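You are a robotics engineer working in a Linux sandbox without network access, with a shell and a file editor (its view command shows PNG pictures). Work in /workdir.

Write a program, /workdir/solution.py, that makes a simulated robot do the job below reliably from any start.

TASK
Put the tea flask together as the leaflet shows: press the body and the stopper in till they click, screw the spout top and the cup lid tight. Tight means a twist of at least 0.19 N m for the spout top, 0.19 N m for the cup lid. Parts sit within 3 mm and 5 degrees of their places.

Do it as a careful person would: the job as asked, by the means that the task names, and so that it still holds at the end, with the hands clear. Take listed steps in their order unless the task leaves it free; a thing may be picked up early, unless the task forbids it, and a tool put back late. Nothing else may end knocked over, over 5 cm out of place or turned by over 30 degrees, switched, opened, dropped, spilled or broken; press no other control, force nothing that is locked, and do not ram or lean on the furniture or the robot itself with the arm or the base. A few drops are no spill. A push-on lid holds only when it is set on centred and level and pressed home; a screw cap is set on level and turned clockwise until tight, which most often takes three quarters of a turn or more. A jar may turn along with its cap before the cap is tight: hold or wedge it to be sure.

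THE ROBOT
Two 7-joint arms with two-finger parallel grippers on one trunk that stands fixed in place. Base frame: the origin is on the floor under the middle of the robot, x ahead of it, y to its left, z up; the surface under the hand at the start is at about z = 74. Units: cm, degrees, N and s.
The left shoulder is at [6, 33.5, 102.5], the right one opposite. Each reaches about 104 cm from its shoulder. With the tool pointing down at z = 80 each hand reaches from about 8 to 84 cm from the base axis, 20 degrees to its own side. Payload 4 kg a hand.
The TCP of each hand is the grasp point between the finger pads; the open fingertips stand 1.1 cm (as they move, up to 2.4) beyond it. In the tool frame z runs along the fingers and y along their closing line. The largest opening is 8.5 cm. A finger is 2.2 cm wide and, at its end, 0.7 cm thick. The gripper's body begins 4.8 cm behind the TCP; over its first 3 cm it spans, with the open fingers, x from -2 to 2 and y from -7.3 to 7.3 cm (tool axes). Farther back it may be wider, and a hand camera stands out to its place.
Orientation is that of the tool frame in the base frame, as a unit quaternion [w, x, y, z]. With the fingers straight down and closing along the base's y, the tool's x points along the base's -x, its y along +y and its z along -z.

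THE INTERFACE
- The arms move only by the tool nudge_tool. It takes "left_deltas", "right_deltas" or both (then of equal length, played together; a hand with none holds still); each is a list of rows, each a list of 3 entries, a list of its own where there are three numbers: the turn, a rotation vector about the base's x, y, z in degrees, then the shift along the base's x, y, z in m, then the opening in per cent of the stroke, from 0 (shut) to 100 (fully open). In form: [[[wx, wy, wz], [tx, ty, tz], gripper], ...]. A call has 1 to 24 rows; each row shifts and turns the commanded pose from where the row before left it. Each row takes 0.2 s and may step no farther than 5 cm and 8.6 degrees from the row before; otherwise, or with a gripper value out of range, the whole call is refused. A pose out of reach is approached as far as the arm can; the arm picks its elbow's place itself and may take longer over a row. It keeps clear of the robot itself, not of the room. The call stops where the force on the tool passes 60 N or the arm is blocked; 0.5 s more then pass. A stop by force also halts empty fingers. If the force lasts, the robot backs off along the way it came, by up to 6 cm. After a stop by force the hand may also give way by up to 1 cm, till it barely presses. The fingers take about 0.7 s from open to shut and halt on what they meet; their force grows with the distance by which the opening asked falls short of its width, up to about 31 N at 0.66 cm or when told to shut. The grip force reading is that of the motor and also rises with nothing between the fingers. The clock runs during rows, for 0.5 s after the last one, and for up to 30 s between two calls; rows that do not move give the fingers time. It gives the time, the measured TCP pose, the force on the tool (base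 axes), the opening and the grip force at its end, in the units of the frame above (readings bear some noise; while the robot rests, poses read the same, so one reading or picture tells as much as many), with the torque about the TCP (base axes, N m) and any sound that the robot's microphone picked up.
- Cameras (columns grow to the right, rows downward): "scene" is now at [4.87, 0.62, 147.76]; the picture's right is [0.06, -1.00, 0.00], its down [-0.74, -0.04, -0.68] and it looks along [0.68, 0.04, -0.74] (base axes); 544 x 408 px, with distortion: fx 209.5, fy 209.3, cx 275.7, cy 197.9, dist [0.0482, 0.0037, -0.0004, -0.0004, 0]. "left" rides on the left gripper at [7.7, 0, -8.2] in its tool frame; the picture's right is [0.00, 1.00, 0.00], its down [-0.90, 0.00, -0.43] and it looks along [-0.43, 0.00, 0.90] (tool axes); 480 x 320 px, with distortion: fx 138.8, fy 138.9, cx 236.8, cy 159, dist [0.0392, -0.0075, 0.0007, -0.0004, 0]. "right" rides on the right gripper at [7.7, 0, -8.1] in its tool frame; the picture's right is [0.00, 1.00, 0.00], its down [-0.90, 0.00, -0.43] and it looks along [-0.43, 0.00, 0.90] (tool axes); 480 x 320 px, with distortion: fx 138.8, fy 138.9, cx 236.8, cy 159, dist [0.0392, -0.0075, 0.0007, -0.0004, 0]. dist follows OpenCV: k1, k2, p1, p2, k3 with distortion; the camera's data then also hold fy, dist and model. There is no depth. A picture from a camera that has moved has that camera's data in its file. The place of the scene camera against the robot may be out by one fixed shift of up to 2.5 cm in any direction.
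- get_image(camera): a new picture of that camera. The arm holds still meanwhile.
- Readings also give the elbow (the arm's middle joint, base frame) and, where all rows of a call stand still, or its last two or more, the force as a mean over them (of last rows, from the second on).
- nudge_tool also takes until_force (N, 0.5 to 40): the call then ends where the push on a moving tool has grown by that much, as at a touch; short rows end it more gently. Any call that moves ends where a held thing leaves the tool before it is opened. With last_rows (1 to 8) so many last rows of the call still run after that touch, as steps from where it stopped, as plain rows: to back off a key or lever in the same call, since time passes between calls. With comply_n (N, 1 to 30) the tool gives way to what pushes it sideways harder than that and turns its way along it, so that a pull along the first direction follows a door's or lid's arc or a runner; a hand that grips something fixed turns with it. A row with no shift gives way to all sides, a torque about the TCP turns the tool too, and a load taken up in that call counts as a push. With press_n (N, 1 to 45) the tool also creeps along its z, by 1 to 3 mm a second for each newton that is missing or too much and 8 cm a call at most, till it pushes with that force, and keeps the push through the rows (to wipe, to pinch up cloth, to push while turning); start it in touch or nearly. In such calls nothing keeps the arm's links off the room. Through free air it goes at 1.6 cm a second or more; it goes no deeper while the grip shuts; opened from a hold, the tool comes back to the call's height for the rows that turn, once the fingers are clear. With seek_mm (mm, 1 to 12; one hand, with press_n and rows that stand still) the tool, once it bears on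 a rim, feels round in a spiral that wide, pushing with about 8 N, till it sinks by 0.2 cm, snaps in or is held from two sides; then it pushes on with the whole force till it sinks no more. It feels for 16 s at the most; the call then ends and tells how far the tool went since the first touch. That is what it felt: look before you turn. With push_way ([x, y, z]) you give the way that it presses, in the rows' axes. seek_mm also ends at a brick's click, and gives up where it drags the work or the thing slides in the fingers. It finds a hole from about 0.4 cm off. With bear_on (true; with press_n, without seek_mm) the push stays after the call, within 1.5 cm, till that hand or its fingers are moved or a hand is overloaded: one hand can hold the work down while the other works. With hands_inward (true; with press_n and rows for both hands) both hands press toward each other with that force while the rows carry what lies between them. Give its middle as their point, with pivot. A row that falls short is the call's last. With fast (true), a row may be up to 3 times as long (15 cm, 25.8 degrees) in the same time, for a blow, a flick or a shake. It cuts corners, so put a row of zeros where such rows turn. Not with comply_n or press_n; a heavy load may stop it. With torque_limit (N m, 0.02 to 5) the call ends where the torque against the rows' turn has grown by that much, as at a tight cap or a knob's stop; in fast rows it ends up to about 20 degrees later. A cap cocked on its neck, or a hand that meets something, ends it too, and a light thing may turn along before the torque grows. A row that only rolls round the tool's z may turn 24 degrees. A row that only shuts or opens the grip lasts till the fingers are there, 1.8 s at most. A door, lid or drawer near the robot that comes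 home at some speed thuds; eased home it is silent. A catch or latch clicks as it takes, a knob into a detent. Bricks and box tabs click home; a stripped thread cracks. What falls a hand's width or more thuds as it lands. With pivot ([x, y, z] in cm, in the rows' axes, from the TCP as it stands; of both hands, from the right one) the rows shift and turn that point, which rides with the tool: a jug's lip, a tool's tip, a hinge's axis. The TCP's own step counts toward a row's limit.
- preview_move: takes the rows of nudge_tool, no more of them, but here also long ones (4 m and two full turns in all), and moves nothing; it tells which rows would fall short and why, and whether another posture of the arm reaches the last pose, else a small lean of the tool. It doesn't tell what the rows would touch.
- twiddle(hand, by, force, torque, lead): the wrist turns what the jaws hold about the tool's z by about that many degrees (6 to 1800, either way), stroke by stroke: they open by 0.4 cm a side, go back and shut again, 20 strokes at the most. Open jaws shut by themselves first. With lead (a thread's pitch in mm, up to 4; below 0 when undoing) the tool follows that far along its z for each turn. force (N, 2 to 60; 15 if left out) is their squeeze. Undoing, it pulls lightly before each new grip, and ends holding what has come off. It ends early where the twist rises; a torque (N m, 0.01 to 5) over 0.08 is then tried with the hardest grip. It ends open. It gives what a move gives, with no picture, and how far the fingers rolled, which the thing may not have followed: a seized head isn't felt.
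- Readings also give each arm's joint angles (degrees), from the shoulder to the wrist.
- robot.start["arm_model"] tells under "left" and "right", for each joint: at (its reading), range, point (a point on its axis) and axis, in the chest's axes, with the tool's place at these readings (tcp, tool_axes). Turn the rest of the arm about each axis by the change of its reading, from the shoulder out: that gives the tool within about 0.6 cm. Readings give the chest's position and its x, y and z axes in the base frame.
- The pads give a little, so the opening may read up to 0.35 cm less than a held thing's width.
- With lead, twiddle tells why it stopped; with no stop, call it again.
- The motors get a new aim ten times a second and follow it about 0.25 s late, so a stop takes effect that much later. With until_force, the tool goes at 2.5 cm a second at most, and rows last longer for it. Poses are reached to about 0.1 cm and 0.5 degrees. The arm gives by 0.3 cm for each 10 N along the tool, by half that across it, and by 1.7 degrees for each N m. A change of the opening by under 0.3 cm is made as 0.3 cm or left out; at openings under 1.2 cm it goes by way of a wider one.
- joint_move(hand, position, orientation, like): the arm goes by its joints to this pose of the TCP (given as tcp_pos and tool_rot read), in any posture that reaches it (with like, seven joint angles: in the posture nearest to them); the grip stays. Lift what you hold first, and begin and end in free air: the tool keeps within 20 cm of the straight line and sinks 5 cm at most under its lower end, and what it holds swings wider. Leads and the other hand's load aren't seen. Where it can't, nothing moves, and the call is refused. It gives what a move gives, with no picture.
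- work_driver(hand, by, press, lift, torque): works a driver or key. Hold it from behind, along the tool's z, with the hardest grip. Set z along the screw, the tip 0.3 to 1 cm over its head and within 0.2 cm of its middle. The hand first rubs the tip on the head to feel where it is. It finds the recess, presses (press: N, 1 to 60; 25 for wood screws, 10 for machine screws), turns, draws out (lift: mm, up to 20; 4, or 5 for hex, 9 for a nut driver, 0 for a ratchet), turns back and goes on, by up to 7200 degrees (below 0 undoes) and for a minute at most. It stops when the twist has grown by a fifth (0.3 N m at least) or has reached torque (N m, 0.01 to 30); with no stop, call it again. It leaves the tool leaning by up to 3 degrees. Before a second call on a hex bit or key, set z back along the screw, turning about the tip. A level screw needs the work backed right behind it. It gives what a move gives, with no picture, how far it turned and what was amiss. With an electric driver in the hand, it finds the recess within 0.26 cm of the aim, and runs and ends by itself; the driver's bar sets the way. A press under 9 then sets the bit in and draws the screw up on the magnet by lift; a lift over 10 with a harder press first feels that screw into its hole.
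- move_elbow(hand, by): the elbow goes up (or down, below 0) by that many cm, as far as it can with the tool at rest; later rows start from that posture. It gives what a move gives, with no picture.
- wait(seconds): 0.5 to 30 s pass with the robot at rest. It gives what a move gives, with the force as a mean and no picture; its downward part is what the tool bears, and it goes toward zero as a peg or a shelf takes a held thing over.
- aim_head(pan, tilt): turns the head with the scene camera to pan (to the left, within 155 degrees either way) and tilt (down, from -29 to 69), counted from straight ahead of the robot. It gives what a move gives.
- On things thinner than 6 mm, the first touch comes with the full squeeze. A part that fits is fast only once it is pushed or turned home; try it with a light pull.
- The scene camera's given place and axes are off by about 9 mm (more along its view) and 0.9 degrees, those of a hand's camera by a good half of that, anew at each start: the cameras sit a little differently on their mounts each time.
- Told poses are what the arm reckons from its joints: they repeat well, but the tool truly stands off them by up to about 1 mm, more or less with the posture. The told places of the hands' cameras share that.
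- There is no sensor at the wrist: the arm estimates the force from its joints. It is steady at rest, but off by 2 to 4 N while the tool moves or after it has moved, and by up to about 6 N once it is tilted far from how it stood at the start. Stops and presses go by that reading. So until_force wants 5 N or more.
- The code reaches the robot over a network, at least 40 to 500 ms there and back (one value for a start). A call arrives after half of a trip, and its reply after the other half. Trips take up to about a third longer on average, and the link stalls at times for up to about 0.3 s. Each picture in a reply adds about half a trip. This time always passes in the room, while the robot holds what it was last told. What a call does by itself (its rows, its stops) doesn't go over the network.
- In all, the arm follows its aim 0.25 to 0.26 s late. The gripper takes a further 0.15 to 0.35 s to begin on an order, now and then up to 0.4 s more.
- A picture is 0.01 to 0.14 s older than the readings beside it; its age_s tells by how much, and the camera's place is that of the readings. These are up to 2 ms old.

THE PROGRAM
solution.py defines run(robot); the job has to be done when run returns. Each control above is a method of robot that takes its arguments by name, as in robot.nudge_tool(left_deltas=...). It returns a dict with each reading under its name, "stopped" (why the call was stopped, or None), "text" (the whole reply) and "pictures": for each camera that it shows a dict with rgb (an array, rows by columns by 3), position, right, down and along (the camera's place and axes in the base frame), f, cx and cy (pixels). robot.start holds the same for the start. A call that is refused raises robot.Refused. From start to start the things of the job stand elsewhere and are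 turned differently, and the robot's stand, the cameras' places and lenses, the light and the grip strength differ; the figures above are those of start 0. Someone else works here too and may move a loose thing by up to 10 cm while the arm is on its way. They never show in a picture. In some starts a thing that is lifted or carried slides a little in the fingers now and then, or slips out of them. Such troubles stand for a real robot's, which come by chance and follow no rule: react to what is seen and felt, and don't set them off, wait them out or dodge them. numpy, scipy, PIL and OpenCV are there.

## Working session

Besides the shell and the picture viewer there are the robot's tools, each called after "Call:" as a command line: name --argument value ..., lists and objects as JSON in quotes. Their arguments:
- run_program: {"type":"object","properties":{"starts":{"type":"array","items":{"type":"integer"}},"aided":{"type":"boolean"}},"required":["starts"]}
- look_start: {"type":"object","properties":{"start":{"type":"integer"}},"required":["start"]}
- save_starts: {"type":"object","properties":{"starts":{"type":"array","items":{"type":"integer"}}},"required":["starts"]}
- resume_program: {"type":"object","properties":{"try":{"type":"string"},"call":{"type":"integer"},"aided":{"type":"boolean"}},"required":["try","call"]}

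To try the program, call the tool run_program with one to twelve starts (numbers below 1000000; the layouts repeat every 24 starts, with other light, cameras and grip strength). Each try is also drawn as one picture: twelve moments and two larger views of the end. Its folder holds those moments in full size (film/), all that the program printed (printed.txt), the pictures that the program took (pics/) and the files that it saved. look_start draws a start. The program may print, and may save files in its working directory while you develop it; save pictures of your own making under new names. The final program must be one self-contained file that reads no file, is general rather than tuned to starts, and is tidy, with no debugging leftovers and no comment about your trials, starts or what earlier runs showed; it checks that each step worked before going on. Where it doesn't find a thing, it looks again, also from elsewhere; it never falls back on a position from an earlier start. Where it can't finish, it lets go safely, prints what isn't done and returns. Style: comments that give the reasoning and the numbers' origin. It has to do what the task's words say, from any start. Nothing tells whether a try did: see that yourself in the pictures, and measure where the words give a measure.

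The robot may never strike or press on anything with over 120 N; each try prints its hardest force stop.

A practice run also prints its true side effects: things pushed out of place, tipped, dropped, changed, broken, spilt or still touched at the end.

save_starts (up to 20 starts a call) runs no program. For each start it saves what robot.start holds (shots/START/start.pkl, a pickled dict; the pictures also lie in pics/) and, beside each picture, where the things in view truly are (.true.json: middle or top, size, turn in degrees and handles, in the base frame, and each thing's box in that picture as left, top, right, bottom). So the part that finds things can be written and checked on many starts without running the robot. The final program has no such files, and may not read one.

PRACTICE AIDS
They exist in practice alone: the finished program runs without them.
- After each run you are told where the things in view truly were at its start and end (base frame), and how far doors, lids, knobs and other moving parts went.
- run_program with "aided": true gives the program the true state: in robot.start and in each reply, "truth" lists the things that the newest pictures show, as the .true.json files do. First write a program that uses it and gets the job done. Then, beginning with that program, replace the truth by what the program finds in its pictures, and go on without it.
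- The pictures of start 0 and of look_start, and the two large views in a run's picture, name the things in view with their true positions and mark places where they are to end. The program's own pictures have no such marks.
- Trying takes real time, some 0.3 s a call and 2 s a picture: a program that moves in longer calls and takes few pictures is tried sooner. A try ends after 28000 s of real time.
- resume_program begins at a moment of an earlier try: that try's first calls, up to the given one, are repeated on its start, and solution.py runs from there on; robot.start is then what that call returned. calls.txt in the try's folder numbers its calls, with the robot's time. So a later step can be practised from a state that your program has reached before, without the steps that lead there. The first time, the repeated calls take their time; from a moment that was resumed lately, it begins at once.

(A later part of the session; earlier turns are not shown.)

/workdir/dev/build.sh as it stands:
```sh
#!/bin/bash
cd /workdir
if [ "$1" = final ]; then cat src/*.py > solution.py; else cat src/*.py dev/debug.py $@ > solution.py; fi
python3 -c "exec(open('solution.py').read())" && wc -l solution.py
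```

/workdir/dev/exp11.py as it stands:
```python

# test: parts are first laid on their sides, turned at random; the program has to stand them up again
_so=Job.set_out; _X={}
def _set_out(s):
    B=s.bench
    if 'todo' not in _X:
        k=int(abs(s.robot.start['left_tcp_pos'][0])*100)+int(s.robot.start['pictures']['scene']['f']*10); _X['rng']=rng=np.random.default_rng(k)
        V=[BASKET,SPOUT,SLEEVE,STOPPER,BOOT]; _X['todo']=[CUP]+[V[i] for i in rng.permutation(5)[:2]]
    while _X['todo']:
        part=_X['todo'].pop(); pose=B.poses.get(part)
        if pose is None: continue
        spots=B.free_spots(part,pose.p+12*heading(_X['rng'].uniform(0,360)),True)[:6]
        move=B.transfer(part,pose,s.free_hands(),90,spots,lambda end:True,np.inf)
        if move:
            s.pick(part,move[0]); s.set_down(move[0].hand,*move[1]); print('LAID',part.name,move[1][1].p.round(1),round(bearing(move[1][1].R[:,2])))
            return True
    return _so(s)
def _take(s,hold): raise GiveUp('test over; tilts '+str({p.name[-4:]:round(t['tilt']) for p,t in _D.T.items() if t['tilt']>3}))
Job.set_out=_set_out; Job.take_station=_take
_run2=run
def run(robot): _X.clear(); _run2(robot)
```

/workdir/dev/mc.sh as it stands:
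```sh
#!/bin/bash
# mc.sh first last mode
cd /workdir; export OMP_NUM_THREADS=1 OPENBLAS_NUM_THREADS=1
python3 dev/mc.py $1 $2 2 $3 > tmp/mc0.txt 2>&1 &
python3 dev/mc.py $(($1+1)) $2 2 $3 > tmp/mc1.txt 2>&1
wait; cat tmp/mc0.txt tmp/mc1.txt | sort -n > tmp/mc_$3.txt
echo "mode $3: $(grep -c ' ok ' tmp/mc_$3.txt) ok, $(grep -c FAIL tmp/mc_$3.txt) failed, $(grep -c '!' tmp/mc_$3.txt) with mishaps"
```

```bash
cd /workdir; time dev/mc.sh 300 420 2; grep FAIL tmp/mc_2.txt | cut -c1-420; echo; echo old; grep FAIL tmp/old_mc_2.txt | cut -c1-200; for f in tmp/old_mc_2.txt tmp/mc_2.txt; do grep -o 'bad[0-9]*' $f | grep -vc bad0; grep -o 'picks[0-9]*' $f | sed 's/picks//' | awk '{s+=$1} END {print s/NR}'; done
```

```text
mode 2: 119 ok, 1 failed, 0 with mishaps
371 (11) FAIL no hand can get at the spout top cpu66 picks17 max2.6 bad0 | ringR25>45,8  lidR0>57,13 pperR-0>57,-11  lidR15>68,14 bootL0>43,-5 DROP boot [43. -9.] t0 y120 bodyL0>73,27t90 bodyL-30$2.6>66,31 bodyL0 eeveL-0 DROP eeve [52. 25.] t0 y150 eeveL0 ringL0 MOVE sket [57.  5.] sketL0  lidL0  topL0 DROP  top [60. -3.] t147 y6 pperR-0>46,6

old
325 (13) FAIL no hand can get at the spout top cpu83 picks15 max1.9 bad0 | MOVE sket [37. -1.] sketL0  lidL15>64,8 pperR0>46,6  lidR0>44,26 sketL0>54,25 bootR0>43,-5 bodyL0>60,39t90 bodyL-30>60,-8 bod
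367 (7) FAIL no hand can get at the body cpu175 picks5 max1.1 bad0 | pperR0>48,7  lidR-0>45,16 bootR0>43,-5 bodyL-30>60,34 DROP body [61. 24.] t180 y29 bodyR35>44,-22t180
390 (6) FAIL no hand can get at the body cpu180 picks11 max2.5 bad31[('l', (80.0), (1.0), (92.0), (104.0), (-32.0), (-0.0))] | ringR35$2.5>64,20  lidR0>50,6  topR-0>51,16 pperR-0>40,6 DROP pper [45. -
21
17.525
15
18.4333
real	6m50.099s
user	13m25.385s
sys	0m0.262s
```

```bash
cd /workdir; dev/build.sh dev/exp11.py
```

```text
2093 solution.py
```

Call:
run_program --starts '[3015,3002,3000,3005,3001,3003,3008,3012,3016,3019]' --aided true

```text
start 3015: the program ran to its end; ended at 483 s after 195 calls; force stops 0; side effects: none; picture: runs/038_start3015/film.png
truly, at the start (base frame, cm): flask boot middle [74.8, -24.8, 74.8], turned -86.0 degrees; cork sleeve middle [81.1, 12.6, 76.4], turned 170.0 degrees; carry ring middle [51.2, 27.8, 74.4], turned 169.0 degrees; tea basket middle [57.2, -2.2, 77.0], turned -10.0 degrees; strainer lid middle [66.2, -18.8, 75.0], turned -173.0 degrees; flask body middle [68.4, 16.4, 76.6], turned -154.0 degrees; spout top middle [76.6, -2.7, 76.8], turned -152.0 degrees; stopper middle [65.9, 2.8, 75.0], turned -91.0 degrees; cup lid middle [50.4, -24.5, 76.4], turned 71.0 degrees
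truly, at the end (base frame, cm): flask boot middle [43.0, -5.1, 74.8], turned -15.0 degrees; cork sleeve middle [54.1, 8.4, 76.4], turned 83.0 degrees; carry ring middle [51.2, 27.8, 74.4], turned 169.0 degrees; tea basket middle [57.2, -2.2, 77.0], turned -10.0 degrees; strainer lid middle [42.0, 7.0, 75.0], turned -139.0 degrees; flask body middle [66.0, 11.3, 80.2], turned -122.0 degrees; spout top middle [64.8, 28.1, 76.8], turned -90.0 degrees; stopper middle [49.7, 35.5, 75.0], turned -76.0 degrees; cup lid middle [46.6, 17.6, 76.4], turned -135.0 degrees
145 LAID stopper [49.3 -5.9 75.2] -143
186 LAID cork sleeve [55.3  7.7 77. ] 162
215 LAID cup lid [ 51.8 -14.9  76.7] -61
483 stopped: test over; tilts {}; not done: body, cork sleeve, carry ring, tea basket, strainer lid, spout top, stopper, cup lid
cpu 39 pics 48 calls 195

start 3002: the program ran to its end; ended at 420 s after 174 calls; force stops 0; side effects: none; picture: runs/038_start3002/film.png
truly, at the start (base frame, cm): flask boot middle [72.9, 2.5, 74.8], turned 90.0 degrees; cork sleeve middle [47.1, 15.0, 76.4], turned 176.0 degrees; carry ring middle [51.0, 33.6, 74.4], turned 109.0 degrees; tea basket middle [77.0, -19.9, 77.0], turned -64.0 degrees; strainer lid middle [64.6, -8.3, 75.0], turned 34.0 degrees; flask body middle [72.4, 17.5, 76.6], turned 110.0 degrees; spout top middle [57.0, 4.0, 76.8], turned -41.0 degrees; stopper middle [60.0, -33.6, 75.0], turned 36.0 degrees; cup lid middle [64.3, -19.7, 76.4], turned 88.0 degrees
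truly, at the end (base frame, cm): flask boot middle [43.1, -5.0, 74.8], turned 139.0 degrees; cork sleeve middle [45.0, 7.0, 76.4], turned 77.0 degrees; carry ring middle [51.0, 33.6, 74.4], turned 109.0 degrees; tea basket middle [61.4, 14.4, 77.0], turned -25.0 degrees; strainer lid middle [58.5, -6.5, 75.0], turned 58.0 degrees; flask body middle [64.5, 25.1, 80.2], turned -108.0 degrees; spout top middle [57.0, 4.0, 76.8], turned -41.0 degrees; stopper middle [52.7, 12.9, 75.0], turned 140.0 degrees; cup lid middle [48.1, 21.9, 76.4], turned 127.0 degrees
130 LAID cork sleeve [45.1  6.1 77. ] -118
167 LAID tea basket [ 44.5 -11.2  76.1] 34
172 the left arm fell short: stopped in row 20 (left hand): the arm was blocked; the commanded pose is now the measured one
176 the left arm fell short: stopped in row 4 (left hand): the arm was blocked (upper arm on something outside); the commanded pose is now the measured one
420 stopped: test over; tilts {}; not done: body, cork sleeve, carry ring, tea basket, strainer lid, spout top, stopper, cup lid
cpu 39 pics 44 calls 174

start 3000: the program ran to its end; ended at 608 s after 222 calls; force stops 0; side effects: none; picture: runs/038_start3000/film.png
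truly, at the start (base frame, cm): flask boot middle [60.9, 18.6, 74.8], turned 133.0 degrees; cork sleeve middle [70.4, 35.5, 76.4], turned -98.0 degrees; carry ring middle [57.8, -7.0, 74.4], turned 99.0 degrees; tea basket middle [74.3, 4.9, 77.0], turned 33.0 degrees; strainer lid middle [77.6, -30.8, 75.0], turned -120.0 degrees; flask body middle [85.2, 19.8, 76.6], turned -137.0 degrees; spout top middle [71.1, 14.8, 76.8], turned -123.0 degrees; stopper middle [79.1, -14.0, 75.0], turned 16.0 degrees; cup lid middle [70.0, -12.5, 76.4], turned 89.0 degrees
truly, at the end (base frame, cm): flask boot middle [43.2, -5.1, 74.8], turned 100.0 degrees; cork sleeve middle [64.5, 31.1, 76.4], turned -113.0 degrees; carry ring middle [47.0, 16.7, 74.4], turned 145.0 degrees; tea basket middle [52.6, 26.5, 77.0], turned 87.0 degrees; strainer lid middle [58.6, -3.5, 75.0], turned -114.0 degrees; flask body middle [60.5, 17.3, 80.2], turned 153.0 degrees; spout top middle [71.1, 14.8, 76.8], turned -123.0 degrees; stopper middle [58.5, 7.0, 75.0], turned 103.0 degrees; cup lid middle [42.0, 7.0, 76.4], turned 138.0 degrees
150 LAID stopper [59.7  4.8 75.2] 136
191 LAID cork sleeve [65.5 33.3 77. ] -102
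234 LAID cup lid [50.3  1.  76.7] 140
608 stopped: test over; tilts {}; not done: body, cork sleeve, carry ring, tea basket, strainer lid, spout top, stopper, cup lid
cpu 41 pics 52 calls 222

start 3005: the program ran to its end; ended at 667 s after 254 calls; force stops 0; side effects: none; picture: runs/038_start3005/film.png
truly, at the start (base frame, cm): flask boot middle [60.6, -4.9, 74.8], turned 123.0 degrees; cork sleeve middle [50.7, -3.2, 76.4], turned -74.0 degrees; carry ring middle [74.5, 18.8, 74.4], turned 55.0 degrees; tea basket middle [70.0, -11.2, 77.0], turned 148.0 degrees; strainer lid middle [54.6, -14.9, 75.0], turned -1.0 degrees; flask body middle [59.6, 14.6, 76.6], turned 14.0 degrees; spout top middle [52.0, -23.3, 76.8], turned -71.0 degrees; stopper middle [65.9, 3.0, 75.0], turned 23.0 degrees; cup lid middle [64.8, -24.7, 76.4], turned 107.0 degrees
truly, at the end (base frame, cm): flask boot middle [43.0, -5.0, 74.8], turned -59.0 degrees; cork sleeve middle [57.0, -0.5, 76.4], turned -68.0 degrees; carry ring middle [74.5, 18.8, 74.4], turned 55.0 degrees; tea basket middle [40.6, 26.5, 77.0], turned 88.0 degrees; strainer lid middle [54.6, -14.9, 75.0], turned -1.0 degrees; flask body middle [60.0, 14.2, 80.2], turned -100.0 degrees; spout top middle [44.9, 15.9, 76.8], turned -51.0 degrees; stopper middle [52.6, 22.0, 75.0], turned 39.0 degrees; cup lid middle [57.0, 34.0, 76.4], turned 78.0 degrees
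136 LAID boot [44.7  5.  77.1] 146
180 LAID stopper [50.  27.5 75.2] -89
232 LAID cup lid [67.4 29.8 76.7] -173
392 the cup lid isn't where it was
667 stopped: test over; tilts {}; not done: body, cork sleeve, carry ring, tea basket, strainer lid, spout top, stopper, cup lid
cpu 57 pics 64 calls 254

start 3001: the program ran to its end; ended at 591 s after 256 calls; force stops 0; side effects: none; picture: runs/038_start3001/film.png
truly, at the start (base frame, cm): flask boot middle [65.0, -23.2, 74.8], turned -161.0 degrees; cork sleeve middle [70.7, -10.2, 76.4], turned 114.0 degrees; carry ring middle [43.3, -5.7, 74.4], turned 65.0 degrees; tea basket middle [48.5, -31.5, 77.0], turned -174.0 degrees; strainer lid middle [62.1, -5.0, 75.0], turned -141.0 degrees; flask body middle [63.6, 13.8, 76.6], turned -61.0 degrees; spout top middle [69.2, -34.3, 76.8], turned 71.0 degrees; stopper middle [61.6, -12.8, 75.0], turned -107.0 degrees; cup lid middle [57.4, -32.3, 76.4], turned 107.0 degrees
truly, at the end (base frame, cm): flask boot middle [43.0, -5.1, 74.8], turned -113.0 degrees; cork sleeve middle [49.6, 22.0, 76.4], turned 147.0 degrees; carry ring middle [58.5, 31.4, 74.4], turned 164.0 degrees; tea basket middle [38.9, 5.3, 77.0], turned 13.0 degrees; strainer lid middle [62.1, -5.0, 75.0], turned -141.0 degrees; flask body middle [63.0, 15.9, 80.2], turned -138.0 degrees; spout top middle [38.9, 20.3, 76.8], turned 130.0 degrees; stopper middle [54.0, 1.0, 75.0], turned 99.0 degrees; cup lid middle [49.5, 10.1, 76.4], turned -18.0 degrees
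136 LAID tea basket [56.8  1.9 76.1] 138
167 LAID stopper [52.4 -7.2 75.2] -52
204 LAID cup lid [46.4 11.1 76.7] 170
591 stopped: test over; tilts {}; not done: body, cork sleeve, carry ring, tea basket, strainer lid, spout top, stopper, cup lid
cpu 51 pics 61 calls 256

start 3003: the program ran to its end; ended at 674 s after 230 calls; force stops 0; side effects: none; picture: runs/038_start3003/film.png
truly, at the start (base frame, cm): flask boot middle [69.2, -2.4, 74.8], turned -147.0 degrees; cork sleeve middle [61.6, 18.2, 76.4], turned 144.0 degrees; carry ring middle [74.1, 10.3, 74.4], turned 78.0 degrees; tea basket middle [78.0, -3.3, 77.0], turned 101.0 degrees; strainer lid middle [53.4, 9.2, 75.0], turned 35.0 degrees; flask body middle [87.0, 29.5, 76.6], turned 28.0 degrees; spout top middle [71.6, -13.1, 76.8], turned 112.0 degrees; stopper middle [76.0, -26.1, 75.0], turned 98.0 degrees; cup lid middle [53.3, -5.3, 76.4], turned 27.0 degrees
truly, at the end (base frame, cm): flask boot middle [43.1, -4.9, 74.8], turned 177.0 degrees; cork sleeve middle [61.6, 18.2, 76.4], turned 144.0 degrees; carry ring middle [48.3, 21.9, 74.4], turned 84.0 degrees; tea basket middle [60.1, 29.5, 77.0], turned 152.0 degrees; strainer lid middle [53.4, 9.2, 75.0], turned 35.0 degrees; flask body middle [57.0, -3.6, 80.2], turned 120.0 degrees; spout top middle [41.9, 6.9, 76.8], turned 144.0 degrees; stopper middle [57.1, -12.6, 75.0], turned 177.0 degrees; cup lid middle [60.9, 6.1, 76.4], turned -107.0 degrees
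179 LAID stopper [ 43.4 -11.7  75.2] -51
231 LAID tea basket [61.4 32.8 76.1] -143
271 LAID cup lid [53.6  0.2 76.7] -67
494 the cup lid seems to have been moved
674 stopped: test over; tilts {}; not done: body, cork sleeve, carry ring, tea basket, strainer lid, spout top, stopper, cup lid
cpu 56 pics 60 calls 230

start 3008: the program ran to its end; ended at 449 s after 197 calls; force stops 0; side effects: none; picture: runs/038_start3008/film.png
truly, at the start (base frame, cm): flask boot middle [51.3, 13.0, 74.8], turned -123.0 degrees; cork sleeve middle [73.0, 17.8, 76.4], turned 139.0 degrees; carry ring middle [48.8, -0.8, 74.4], turned 33.0 degrees; tea basket middle [72.2, 7.0, 77.0], turned 94.0 degrees; strainer lid middle [80.7, 5.7, 75.0], turned -93.0 degrees; flask body middle [71.3, 30.1, 76.6], turned -139.0 degrees; spout top middle [79.1, -29.4, 76.8], turned 19.0 degrees; stopper middle [66.8, -17.7, 75.0], turned -154.0 degrees; cup lid middle [61.1, 1.3, 76.4], turned 23.0 degrees
truly, at the end (base frame, cm): flask boot middle [43.1, -5.1, 74.8], turned -147.0 degrees; cork sleeve middle [73.0, 17.8, 76.4], turned 139.0 degrees; carry ring middle [39.9, 9.6, 74.4], turned 51.0 degrees; tea basket middle [46.4, 23.7, 77.0], turned -105.0 degrees; strainer lid middle [55.6, 26.6, 75.0], turned -40.0 degrees; flask body middle [66.0, 30.9, 80.2], turned -103.0 degrees; spout top middle [61.5, 17.5, 76.8], turned 54.0 degrees; stopper middle [57.0, -4.9, 75.0], turned -138.0 degrees; cup lid middle [60.1, 5.5, 76.4], turned -163.0 degrees
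140 LAID tea basket [ 47.  -13.5  76.1] -171
147 the cup lid seems to have been moved
195 LAID cup lid [62.   7.4 76.7] -127
449 stopped: test over; tilts {}; not done: body, cork sleeve, carry ring, tea basket, strainer lid, spout top, stopper, cup lid
cpu 44 pics 52 calls 197

start 3012: the program ran to its end; ended at 484 s after 200 calls; force stops 0; side effects: none; picture: runs/038_start3012/film.png
truly, at the start (base frame, cm): flask boot middle [69.7, 7.5, 74.8], turned 98.0 degrees; cork sleeve middle [79.7, 15.9, 76.4], turned -137.0 degrees; carry ring middle [61.1, -1.9, 74.4], turned -6.0 degrees; tea basket middle [48.0, -16.1, 77.0], turned -132.0 degrees; strainer lid middle [69.4, 17.2, 75.0], turned 134.0 degrees; flask body middle [92.0, 36.7, 76.6], turned 12.0 degrees; spout top middle [76.2, -14.0, 76.8], turned 92.0 degrees; stopper middle [57.1, 11.2, 75.0], turned -21.0 degrees; cup lid middle [65.6, -10.5, 76.4], turned 108.0 degrees
truly, at the end (base frame, cm): flask boot middle [42.9, -5.1, 74.8], turned -158.0 degrees; cork sleeve middle [57.3, 35.6, 76.4], turned -94.0 degrees; carry ring middle [61.1, -1.9, 74.4], turned -6.0 degrees; tea basket middle [39.2, 8.6, 77.0], turned -102.0 degrees; strainer lid middle [69.4, 17.2, 75.0], turned 134.0 degrees; flask body middle [66.0, 28.1, 80.2], turned -116.0 degrees; spout top middle [48.0, 14.5, 76.8], turned 126.0 degrees; stopper middle [57.1, 11.2, 75.0], turned -21.0 degrees; cup lid middle [50.9, 4.0, 76.4], turned -31.0 degrees
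105 the cork sleeve isn't where it was
176 LAID boot [65.2 27.3 77.1] -107
213 LAID cup lid [46.7  4.  76.7] -40
256 the stopper seems to have been moved
484 stopped: test over; tilts {'boot': 180}; not done: body, cork sleeve, carry ring, tea basket, strainer lid, spout top, stopper, cup lid
cpu 44 pics 55 calls 200

start 3016: the program ran to its end; ended at 675 s after 247 calls; force stops 0; side effects: none; picture: runs/038_start3016/film.png
truly, at the start (base frame, cm): flask boot middle [65.1, -6.4, 74.8], turned 60.0 degrees; cork sleeve middle [71.4, 3.7, 76.4], turned -10.0 degrees; carry ring middle [47.4, -2.8, 74.4], turned -150.0 degrees; tea basket middle [63.6, 11.2, 77.0], turned 29.0 degrees; strainer lid middle [58.8, -21.4, 75.0], turned -92.0 degrees; flask body middle [82.1, 5.3, 76.6], turned 60.0 degrees; spout top middle [70.3, -27.8, 76.8], turned -86.0 degrees; stopper middle [83.2, -33.9, 75.0], turned 118.0 degrees; cup lid middle [77.5, -17.4, 76.4], turned -147.0 degrees
truly, at the end (base frame, cm): flask boot middle [43.1, -5.1, 74.8], turned 97.0 degrees; cork sleeve middle [64.5, 22.0, 76.4], turned -22.0 degrees; carry ring middle [38.1, 2.7, 74.4], turned -124.0 degrees; tea basket middle [63.6, 11.2, 77.0], turned 29.0 degrees; strainer lid middle [39.1, 16.0, 75.0], turned -88.0 degrees; flask body middle [48.1, 9.9, 80.2], turned -39.0 degrees; spout top middle [46.4, 23.3, 76.8], turned -36.0 degrees; stopper middle [57.0, -6.5, 75.0], turned -175.0 degrees; cup lid middle [69.0, 35.6, 76.4], turned -16.0 degrees
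150 LAID cork sleeve [60.6 23.8 77. ] -132
188 LAID boot [57.1  4.7 77.1] -64
236 LAID cup lid [47.8 12.3 76.7] -110
675 stopped: test over; tilts {}; not done: body, cork sleeve, carry ring, tea basket, strainer lid, spout top, stopper, cup lid
cpu 44 pics 58 calls 247

start 3019: the program ran to its end; ended at 445 s after 197 calls; force stops 0; side effects: none; picture: runs/038_start3019/film.png
truly, at the start (base frame, cm): flask boot middle [52.7, 16.7, 74.8], turned 58.0 degrees; cork sleeve middle [66.2, 2.0, 76.4], turned 69.0 degrees; carry ring middle [54.2, 7.2, 74.4], turned 175.0 degrees; tea basket middle [55.9, -6.0, 77.0], turned 113.0 degrees; strainer lid middle [47.2, -12.8, 75.0], turned -28.0 degrees; flask body middle [70.4, 18.7, 76.6], turned 55.0 degrees; spout top middle [84.0, 21.8, 76.8], turned 63.0 degrees; stopper middle [62.6, -17.6, 75.0], turned -30.0 degrees; cup lid middle [65.3, -10.5, 76.4], turned 10.0 degrees; leaflet middle [94.3, -10.2, 87.3], turned -91.0 degrees
truly, at the end (base frame, cm): flask boot middle [43.0, -5.0, 74.8], turned -44.0 degrees; cork sleeve middle [66.2, 2.0, 76.4], turned 69.0 degrees; carry ring middle [54.2, 7.2, 74.4], turned 175.0 degrees; tea basket middle [57.4, 20.4, 77.0], turned -47.0 degrees; strainer lid middle [46.7, 16.0, 75.0], turned -3.0 degrees; flask body middle [67.5, 22.1, 80.2], turned -98.0 degrees; spout top middle [66.1, 34.1, 76.8], turned 112.0 degrees; stopper middle [40.7, 10.0, 75.0], turned 19.0 degrees; cup lid middle [57.0, -3.3, 76.4], turned 6.0 degrees
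124 LAID boot [44.4  1.7 77.1] -121
162 LAID tea basket [60.5 20.8 76.1] -174
192 LAID cup lid [52.9 -3.2 76.7] -50
199 the stopper isn't where it was
445 the left arm fell short: stopped in row 18 (left hand): the arm was blocked (upper arm on something outside); the commanded pose is now the measured one
445 stopped: test over; tilts {}; not done: body, cork sleeve, carry ring, tea basket, strainer lid, spout top, stopper, cup lid
cpu 37 pics 50 calls 197
```

```bash
cd /workdir; f() { grep -v '      fit\|  pic' runs/038_start$1/log.txt | awk -v a=$2 -v b=$3 '$1>=a && $1<=b' | cut -c1-250; }; echo 3002; f 3002 140 190 | grep -v locate; echo 3019; f 3019 425 460| grep -v locate; echo 3012; grep -n 'boot' runs/038_start3012/log.txt | cut -c1-150 | tail -42
```

```text
3002
 142.7 c54    . nudge l 13 {'until_force': 10.0} [76.47, -18.99, 81.57] F [0.2, -1.4, 1.8] w 6.21 q [13, 80, -61, 46, 59, 32, 5]  
 144.9 c55    . nudge l 2  [76.47, -19.0, 81.61] F [0.2, -1.6, 1.6] w 4.21 q [13, 80, -61, 46, 59, 32, 5]  
 146.3 c56    . nudge l 4  [76.53, -18.99, 83.64] F [-0.8, -1.1, 1.6] w 4.21 q [13, 79, -62, 46, 58, 34, 6]  
 146.3 c56 SET [ 44.46 -11.19  76.1 ] 90 [ 34. -45.  -0.]
 149.2 c57    . nudge l 11  [66.0, -13.89, 87.93] F [0.0, 0.5, -0.7] w 4.21 q [33, 71, -45, 22, 47, 82, -25]  
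 159.2 c58    . nudge l 19 {'until_force': 20.0} [50.8, -6.87, 78.7] F [-0.5, 0.2, 1.8] w 4.21 q [10, 83, -58, 40, 17, 88, -71]  
 161.9 c59    . nudge l 10 {'until_force': 6.0} [50.82, -6.87, 77.14] F [-0.3, 1.4, 4.7] w 4.21 q [10, 85, -57, 40, 17, 87, -70]  
 163.3 c60    . nudge l 2  [50.8, -6.86, 77.03] F [-1.3, 0.1, 1.1] w 6.28 q [10, 85, -57, 40, 17, 87, -70]  
 163.3 c60   record tea basket [ 44.46 -11.19  76.1 ] 90 2.0 err[0.  0.1 0.1] tilt86
 165.2 c61    . nudge l 6  [50.83, -6.93, 82.85] F [-0.4, 0.9, -0.7] w 6.28 q [10, 80, -59, 40, 16, 91, -74]  
 166.7 c62    . nudge l 2  [50.83, -6.94, 82.83] F [-0.4, 0.8, -0.8] w 8.51 q [10, 80, -59, 40, 16, 91, -73]  
 166.7 c63 PRINT LAID tea basket [ 44.5 -11.2  76.1] 34
 166.7 c63 PICK cup lid right [ 64.65 -19.93  78.5 ] [-66. -30.  -0.] 1.0
 172.5 c64    . nudge l 22  [24.06, 36.33, 90.98] F [-0.4, 1.0, 0.2] w 8.51 q [-56, 46, -78, 120, 30, 83, -44] stopped in row 20 (left hand): the arm was blocked; the commanded pose is now the measured one ['the left upper arm leant on something, up 
 172.5 c64 PRINT the left arm fell short: stopped in row 20 (left hand): the arm was blocked; the commanded pose is now the measured one
 172.5 c65 PICK stopper right [ 60.07 -33.34  77.36] [ 0.  0. -0.] 0.0
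 175.9 c66    . nudge l 6  [23.52, 36.96, 91.01] F [0.2, 1.0, -0.7] w 8.51 q [-56, 43, -76, 121, 29, 82, -40] stopped in row 4 (left hand): the arm was blocked (upper arm on something outside); the commanded pose is now the measured one ['the left up
 175.9 c66 PRINT the left arm fell short: stopped in row 4 (left hand): the arm was blocked (upper arm on something outside); the commanded pose is now the measured one
 175.9 c67 PICK stopper right [ 60.07 -33.34  77.36] [-20.   0.  -0.] 0.1
 178.6 c68    . nudge l 6  [22.47, 38.99, 91.01] F [-1.2, 0.5, 0.3] w 8.51 q [-61, 43, -77, 122, 30, 82, -37]  
 183.0 c69    . joint l 0  [22.52, 38.98, 91.03] F [-1.3, 0.2, -1.1] w 8.51 q [-8, 18, 3, 124, 5, 68, 8]  
 184.1 c70    . nudge l 2  [22.51, 38.98, 91.02] F [-1.2, 0.3, -1.1] w 8.51 q [-8, 18, 3, 124, 5, 68, 8]  
 188.2 c71    . nudge r 17  [60.08, -33.34, 82.41] F [-0.5, -1.2, -1.0] w 8.51 q [2, 44, 4, 84, -3, 52, -17]  
3019
 425.3 c188    . nudge l 2  [71.13, 21.31, 77.61] F [1.2, -0.9, -0.3] w 5.13 q [-23, 79, -62, 53, -149, -66, 102]  
 426.7 c189    . nudge l 4  [71.13, 21.27, 79.62] F [-0.3, 0.6, -1.8] w 5.13 q [-23, 77, -63, 53, -149, -67, 101]  
 426.7 c189 SET [67.5 22.  74. ] 0 [69. 60.  0.]
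 430.7 c190    . nudge l 17  [67.16, 21.19, 84.77] F [2.4, 1.0, -1.9] w 5.13 q [28, 68, -16, 61, -110, -90, 47]  
 433.5 c191    . nudge l 11 {'until_force': 6.0} [67.14, 21.19, 82.99] F [0.9, 1.3, 0.4] w 5.13 q [28, 69, -16, 60, -110, -90, 46]  
 435.0 c192    . nudge l 2  [67.14, 21.19, 83.0] F [0.7, 1.4, 1.4] w 7.24 q [28, 69, -16, 60, -110, -90, 46]  
 435.0 c192   record body [67.5 22.  74. ] 0 2.0 err[ 0.  -0.1  0. ] tilt0
 437.2 c193    . nudge l 8  [67.14, 21.16, 90.63] F [2.1, 0.4, -0.9] w 7.24 q [28, 63, -17, 60, -111, -93, 52]  
 438.7 c194    . nudge l 2  [67.14, 21.16, 90.63] F [2.1, 0.4, -0.9] w 8.51 q [28, 63, -17, 60, -111, -93, 52]  
 438.7 c195 PRINT the boot is in place
 438.7 c195 MOUNT body None
 438.7 c196   SUSPECTS {'strict': True} ['spout top', 'body']
 445.3 c197    . nudge l 20  [24.85, 38.4, 91.55] F [0.8, 0.6, 0.9] w 8.51 q [-63, 40, -80, 122, -149, -78, 140] stopped in row 18 (left hand): the arm was blocked (upper arm on something outside); the commanded pose is now the measured one ['the lef
 445.3 c197 PRINT the left arm fell short: stopped in row 18 (left hand): the arm was blocked (upper arm on something outside); the commanded pose is now the measured one
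 445.3 c197 PRINT stopped: test over; tilts {}; not done: body, cork sleeve, carry ring, tea basket, strainer lid, spout top, stopper, cup lid
3012
7:  18.4 c6   record boot [68.42  8.3  74.  ] 0 5.0 err[-1.28  0.8  -0.  ] tilt0
21:  31.9 c8     locate boot 0.63 D31 err[-0.03  0.68 -0.  ] tilt0
41:  49.0 c16     locate boot 0.83 D25 err[-0.08 -0.09 -0.  ] tilt0
53:  63.3 c21     locate boot 0.79 D25 err[ 0.33 -0.45 -0.  ] tilt0
62:  71.8 c25     locate boot 0.81 D20 err[-0.02 -0.11 -0.  ] tilt0
78:  85.1 c31     locate boot 0.59 D29 err[-0.12  0.03 -0.  ] tilt0
85:  95.8 c34     locate boot 0.86 D29 err[-0.02 -0.01 -0.  ] tilt0
120: 141.4 c52 PICK boot left [69.77  7.91 76.46] [ 78. -30.  -0.] 1.4
125: 152.4 c56     locate boot 0.71 D15 err[-0.04  0.04 -0.  ] tilt0
135: 172.7 c64   record boot [65.23 27.27 77.1 ] 90 2.0 err[-0.2  0.1  0. ] tilt90
139: 175.8 c67     locate boot 0.86 D18 err[-0.15 -0.22 -0.  ] tilt90
140: 175.8 c67 PRINT LAID boot [65.2 27.3 77.1] -107
196: 261.6 c103   SUSPECTS {'strict': True} ['boot', 'stopper', 'cork sleeve', 'strainer lid', 'body']
199: 266.8 c105     locate boot 0.72 D22 err[-0.15 -0.02 -0.  ] tilt90
250: 340.3 c137     locate boot 0.59 D22 err[-0.16 -0.12 -0.  ] tilt90
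275: 374.5 c152 PICK boot left [65.46 27.59 77.84] [ 72. -30.  -0.] 2.0
281: 385.2 c156     locate boot 0.69 D16 err[-0.18 -0.21 -0.  ] tilt90
292: 412.3 c165   record boot [43. -5. 74.] 0 2.0 err[0.1 0.1 0. ] tilt180
296: 415.7 c168     locate boot 0.53 D18 err[-0.33 -0.13  0.  ] tilt180
340: 474.4 c196 PRINT the boot is in place
347: 484.2 c200 PRINT stopped: test over; tilts {'boot': 180}; not done: body, cork sleeve, carry ring, tea basket, strainer lid, spout top, stopper, 
```

```bash
cd /workdir; wc -l src/*.py; cat dev/build.sh; cat src/40_arms.py
```

```text
   115 src/10_head.py
   217 src/20_parts.py
   428 src/30_vision.py
   188 src/40_arms.py
   283 src/50_plan.py
   757 src/60_job.py
  1988 total
#!/bin/bash
cd /workdir
if [ "$1" = final ]; then cat src/*.py > solution.py; else cat src/*.py dev/debug.py $@ > solution.py; fi
python3 -c "exec(open('solution.py').read())" && wc -l solution.py
# ---------------------------------------------------------------------------------------------
# The arms
# ---------------------------------------------------------------------------------------------

UPPER_ARM, FOREARM, HAND = 42.1, 31.4, 30.95       # link lengths, from the robot's arm model
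REACH = UPPER_ARM + FOREARM - 1.2                  # of the wrist; beyond it the elbow may lock straight
STROKE = 8.5


class Load(namedtuple("Load", "part pose width")):
    """A held part, its pose in the tool frame, and its width between the pads."""

    @property
    def upright(self):
        """The tool's pitch at which it stands upright."""
        x, _, z = self.pose.R[:, 2]
        return np.degrees(np.arctan2(x, -z))


def centred(pose):
    """A pose in the tool frame as the closed fingers leave it: its axis midway between them."""
    x, _, z = pose.R[:, 2]
    swing = np.degrees(np.cross(pose.R[:, 2], unit(np.array([x, 0, z]))))
    return Pose(pose.p * [1, 0, 1], turn(swing) @ pose.R)


class Hand:
    """One arm: its readings, its moves, and what it can reach."""

    def __init__(self, robot, side):
        self.robot, self.side = robot, side
        self.sign = 1 if side == "left" else -1
        self.shoulder = np.array([6.0, 33.5 * self.sign, 102.5])
        # At home the fingers lean back, out of the head's view, while the upper arm still leans
        # forward: where that stands upright the shoulder may flip over.
        self.home = Pose(np.array([22.5, 39.0 * self.sign, 91.0]), pointing(0, -30))
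        self.aim, self.load = STROKE, None
        self.clicked = False          # whether a push fit has been heard to snap in
        self.read(robot.start)

    def read(self, reply):
        w, x, y, z = reply[self.side + "_tool_rot"]
        self.pose = Pose(np.array(reply[self.side + "_tcp_pos"], float),
                         Rotation.from_quat([x, y, z, w]).as_matrix())
        self.opening = reply[self.side + "_grip_width"]
        self.elbow = np.array(reply[self.side + "_elbow"], float)
        angles = reply[self.side + "_joint angles"]
        self.swivel = abs(angles[2])                 # of the elbow, out of the upright
        self.roll = -self.sign * angles[6]           # anticlockwise, seen from above

    def call(self, control, **arguments):
        try:
            reply = getattr(self.robot, control)(**arguments)
        except self.robot.Refused as refusal:
            raise Mishap(f"the {self.side} arm refused a move: {refusal}") from refusal
        self.read(reply)
        self.clicked |= any(line.startswith("heard") and "snap" in line for line in reply["text"].split("\n"))
        return reply

    def play(self, way, step=4.0, rest=1, **options):
        """Goes through these poses in rows of step cm at most. Returns the last reply.

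        The rows start from the measured pose, so the resting rows at the end matter: without them
        the reading lags, and the next move overshoots by as much. The arm's aim moves in whole
        millimetres, and turns by no less than about half a degree."""
        rows, last, grip = [], self.pose, float(np.clip(100 * self.aim / STROKE, 0, 100))
        for pose in way:
            shift, swing = np.round(pose.p - last.p, 1), turn_between(last.R, pose.R)
            swing *= np.linalg.norm(swing) > 0.4
            count = int(max(np.linalg.norm(shift) / step, np.linalg.norm(swing) / 8.2)) + 1
            rows += count * [[(swing / count).tolist(), (shift / count / 100).tolist(), grip]]
            last = Pose(last.p + shift, turn(swing) @ last.R)
        rows += rest * [[[0, 0, 0], [0, 0, 0], grip]]
        for first in range(0, len(rows), 24):
            reply = self.call("nudge_tool", **{self.side + "_deltas": rows[first:first + 24]}, **options)
            if reply["stopped"]:
                break
        if self.load and self.aim == 0 and not self.holds(self.load.width):
            raise Mishap(f"the {self.load.part.name} slipped out of the fingers")
        return reply

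    def move(self, *way, **options):
        """A move that must reach its end."""
        stopped = self.play(way, **options)["stopped"]
        if stopped or np.linalg.norm(self.pose.p - way[-1].p) > 1.0:
            raise Mishap(f"the {self.side} arm fell short: {stopped}")

    def settle(self, goal):
        """Moves to a pose close by, as nearly as the arm can."""
        for _ in range(3):
            if (np.abs(self.pose.p - goal.p).max() < 0.065
                    and np.linalg.norm(turn_between(self.pose.R, goal.R)) < 0.7):
                break
            self.move(goal, step=2.0)

    def feel_down(self, depth, step, force):
        """Goes straight down that far, or till it is pushed back with a force. Returns what is left."""
        goal = self.pose.shifted(-depth * UP)
        stopped = self.play([goal], step, until_force=force)["stopped"]
        short = self.pose.p[2] - goal.p[2]
        if short > 0.2 and not stopped:          # the arm has given way; its aim is still at the goal
            self.play([self.pose.shifted(short * UP)], step=0.6)
        return short

    def swing(self, goal, posture):
        """Goes to a pose by the joints, which can turn the wrist over as rows can't."""
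        x, y, z, w = Rotation.from_matrix(goal.R).as_quat().tolist()
        self.call("joint_move", hand=self.side, position=goal.p.tolist(), orientation=[w, x, y, z],
                  like=posture)
        self.move(goal)

    def twist(self, by, torque):
        """Turns a cap along its thread of 3.5 mm pitch. Returns why that ended."""
        reply = self.call("twiddle", hand=self.side, by=by, force=25, torque=torque, lead=3.5 * np.sign(by))
        return reply["stopped"] or ""

    def open(self, opening=STROKE):
        self.aim = min(opening, STROKE)
        self.play([], rest=2)
        self.load = None

    def close(self, width):
        """Shuts the fingers with their whole force, and tells whether they hold something that wide."""
        self.aim = 0
        self.play([], rest=2)
        return self.holds(width)

    def holds(self, width):
        return -0.45 < self.opening - width < 0.3        # the pads give by up to 0.35 cm

    def boxes(self, own_camera):
        """The arm as frames with boxes in them, without those that its own camera sits in or behind."""
        boxes = hand_boxes(np.clip(self.opening, 0, STROKE))
        if own_camera:
            return [(self.pose, boxes[:-4])]
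        frames, wrist = [(self.pose, boxes)], self.pose.p - HAND * self.pose.R[:, 2]
        for start, length, half in ((wrist, FOREARM, 5), (self.shoulder, UPPER_ARM, 7)):
            x, y, z = unit(self.elbow - start)
            frames.append((Pose(start, leaning(bearing([x, y]), np.degrees(np.arccos(z)))),
                           np.array([[(-half, -half, -half), (half, half, length + half)]])))
        return frames

    def azimuth(self, spot):
        return bearing(spot - self.shoulder)

    def angles(self, tool):
        """A pose's yaw, pitch and lean, the yaw wound the way in which the wrist has to turn to it."""
        yaw, azimuth = bearing(tool.R[:, 1]) + 90, self.azimuth(tool.p)
        wound = self.roll / 2 if tool is self.pose else 0
        pitch = bearing(heading(yaw) @ tool.R[:, ::2])
        lean = -np.degrees(np.arcsin(np.clip(tool.R[2, 1], -1, 1)))
        return np.array([azimuth + wound + wrap(yaw - azimuth - wound), pitch, lean])

    def drawn_in(self, tool, rise=0.0):
        """A pose, moved toward the shoulder till it is within reach, also when raised by so much."""
        reach = tool.p - HAND * tool.R[:, 2] - self.shoulder
        excess = flat(reach) - np.sqrt(REACH ** 2 - max(-reach[2], reach[2] + rise) ** 2)
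        return tool.shifted(-max(excess, 0) * heading(bearing(reach)))

    def strain(self, tool):
        """0 for a pose that is easy to hold with the elbow up, rising to infinity at the arm's limits.

        These are the stretched arm, the upright upper arm, the roll's end (175 degrees), the wrist's
        bend (117), and the straight wrist, where small moves make the elbow swing widely."""
        z = tool.R[:, 2]
        reach = tool.p - HAND * z - self.shoulder
        span = np.linalg.norm(reach)
        if not 27 < span < REACH:
            return np.inf
        way, along = reach / span, (FOREARM ** 2 - UPPER_ARM ** 2 + span ** 2) / (2 * span)
        upward = unit(UP - way[2] * way)
        forearm = along * way - np.sqrt(FOREARM ** 2 - along ** 2) * upward
        upper, forearm = reach - forearm, unit(forearm)
        hinge, level = unit(np.cross(forearm, z)), np.cross(upward, way)
        bend = np.degrees(np.arccos(np.clip(forearm @ z, -1, 1)))
        twist = np.degrees(np.arctan2(np.cross(level, hinge) @ forearm, hinge @ level))
        roll = np.degrees(np.arctan2(np.cross(tool.R[:, 1], hinge) @ z, -hinge @ tool.R[:, 1]))
        if not 10 < bend < 110 or abs(roll) > 152 or abs(twist) > 125 or upper[:2] @ unit(way[:2]) < 4:
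            return np.inf
        # The arm spares its wrist a far roll or twist by swinging its elbow to the left, by these
        # centimetres a degree. The wall may stop the left elbow 15 cm beyond its shoulder.
        outward = upper[1] + max(0.11 * roll + 0.2 * max(-twist, 0), 0)
        if self.side == "left" and (outward > 8 or roll > 80 + 35 * ramp(upper[1], -8, -20)):
            return np.inf
        return (ramp(bend, 28, 10) + ramp(abs(roll), 60, 152) + ramp(abs(twist), 60, 125)
                + ramp(span, 69, 73))
```

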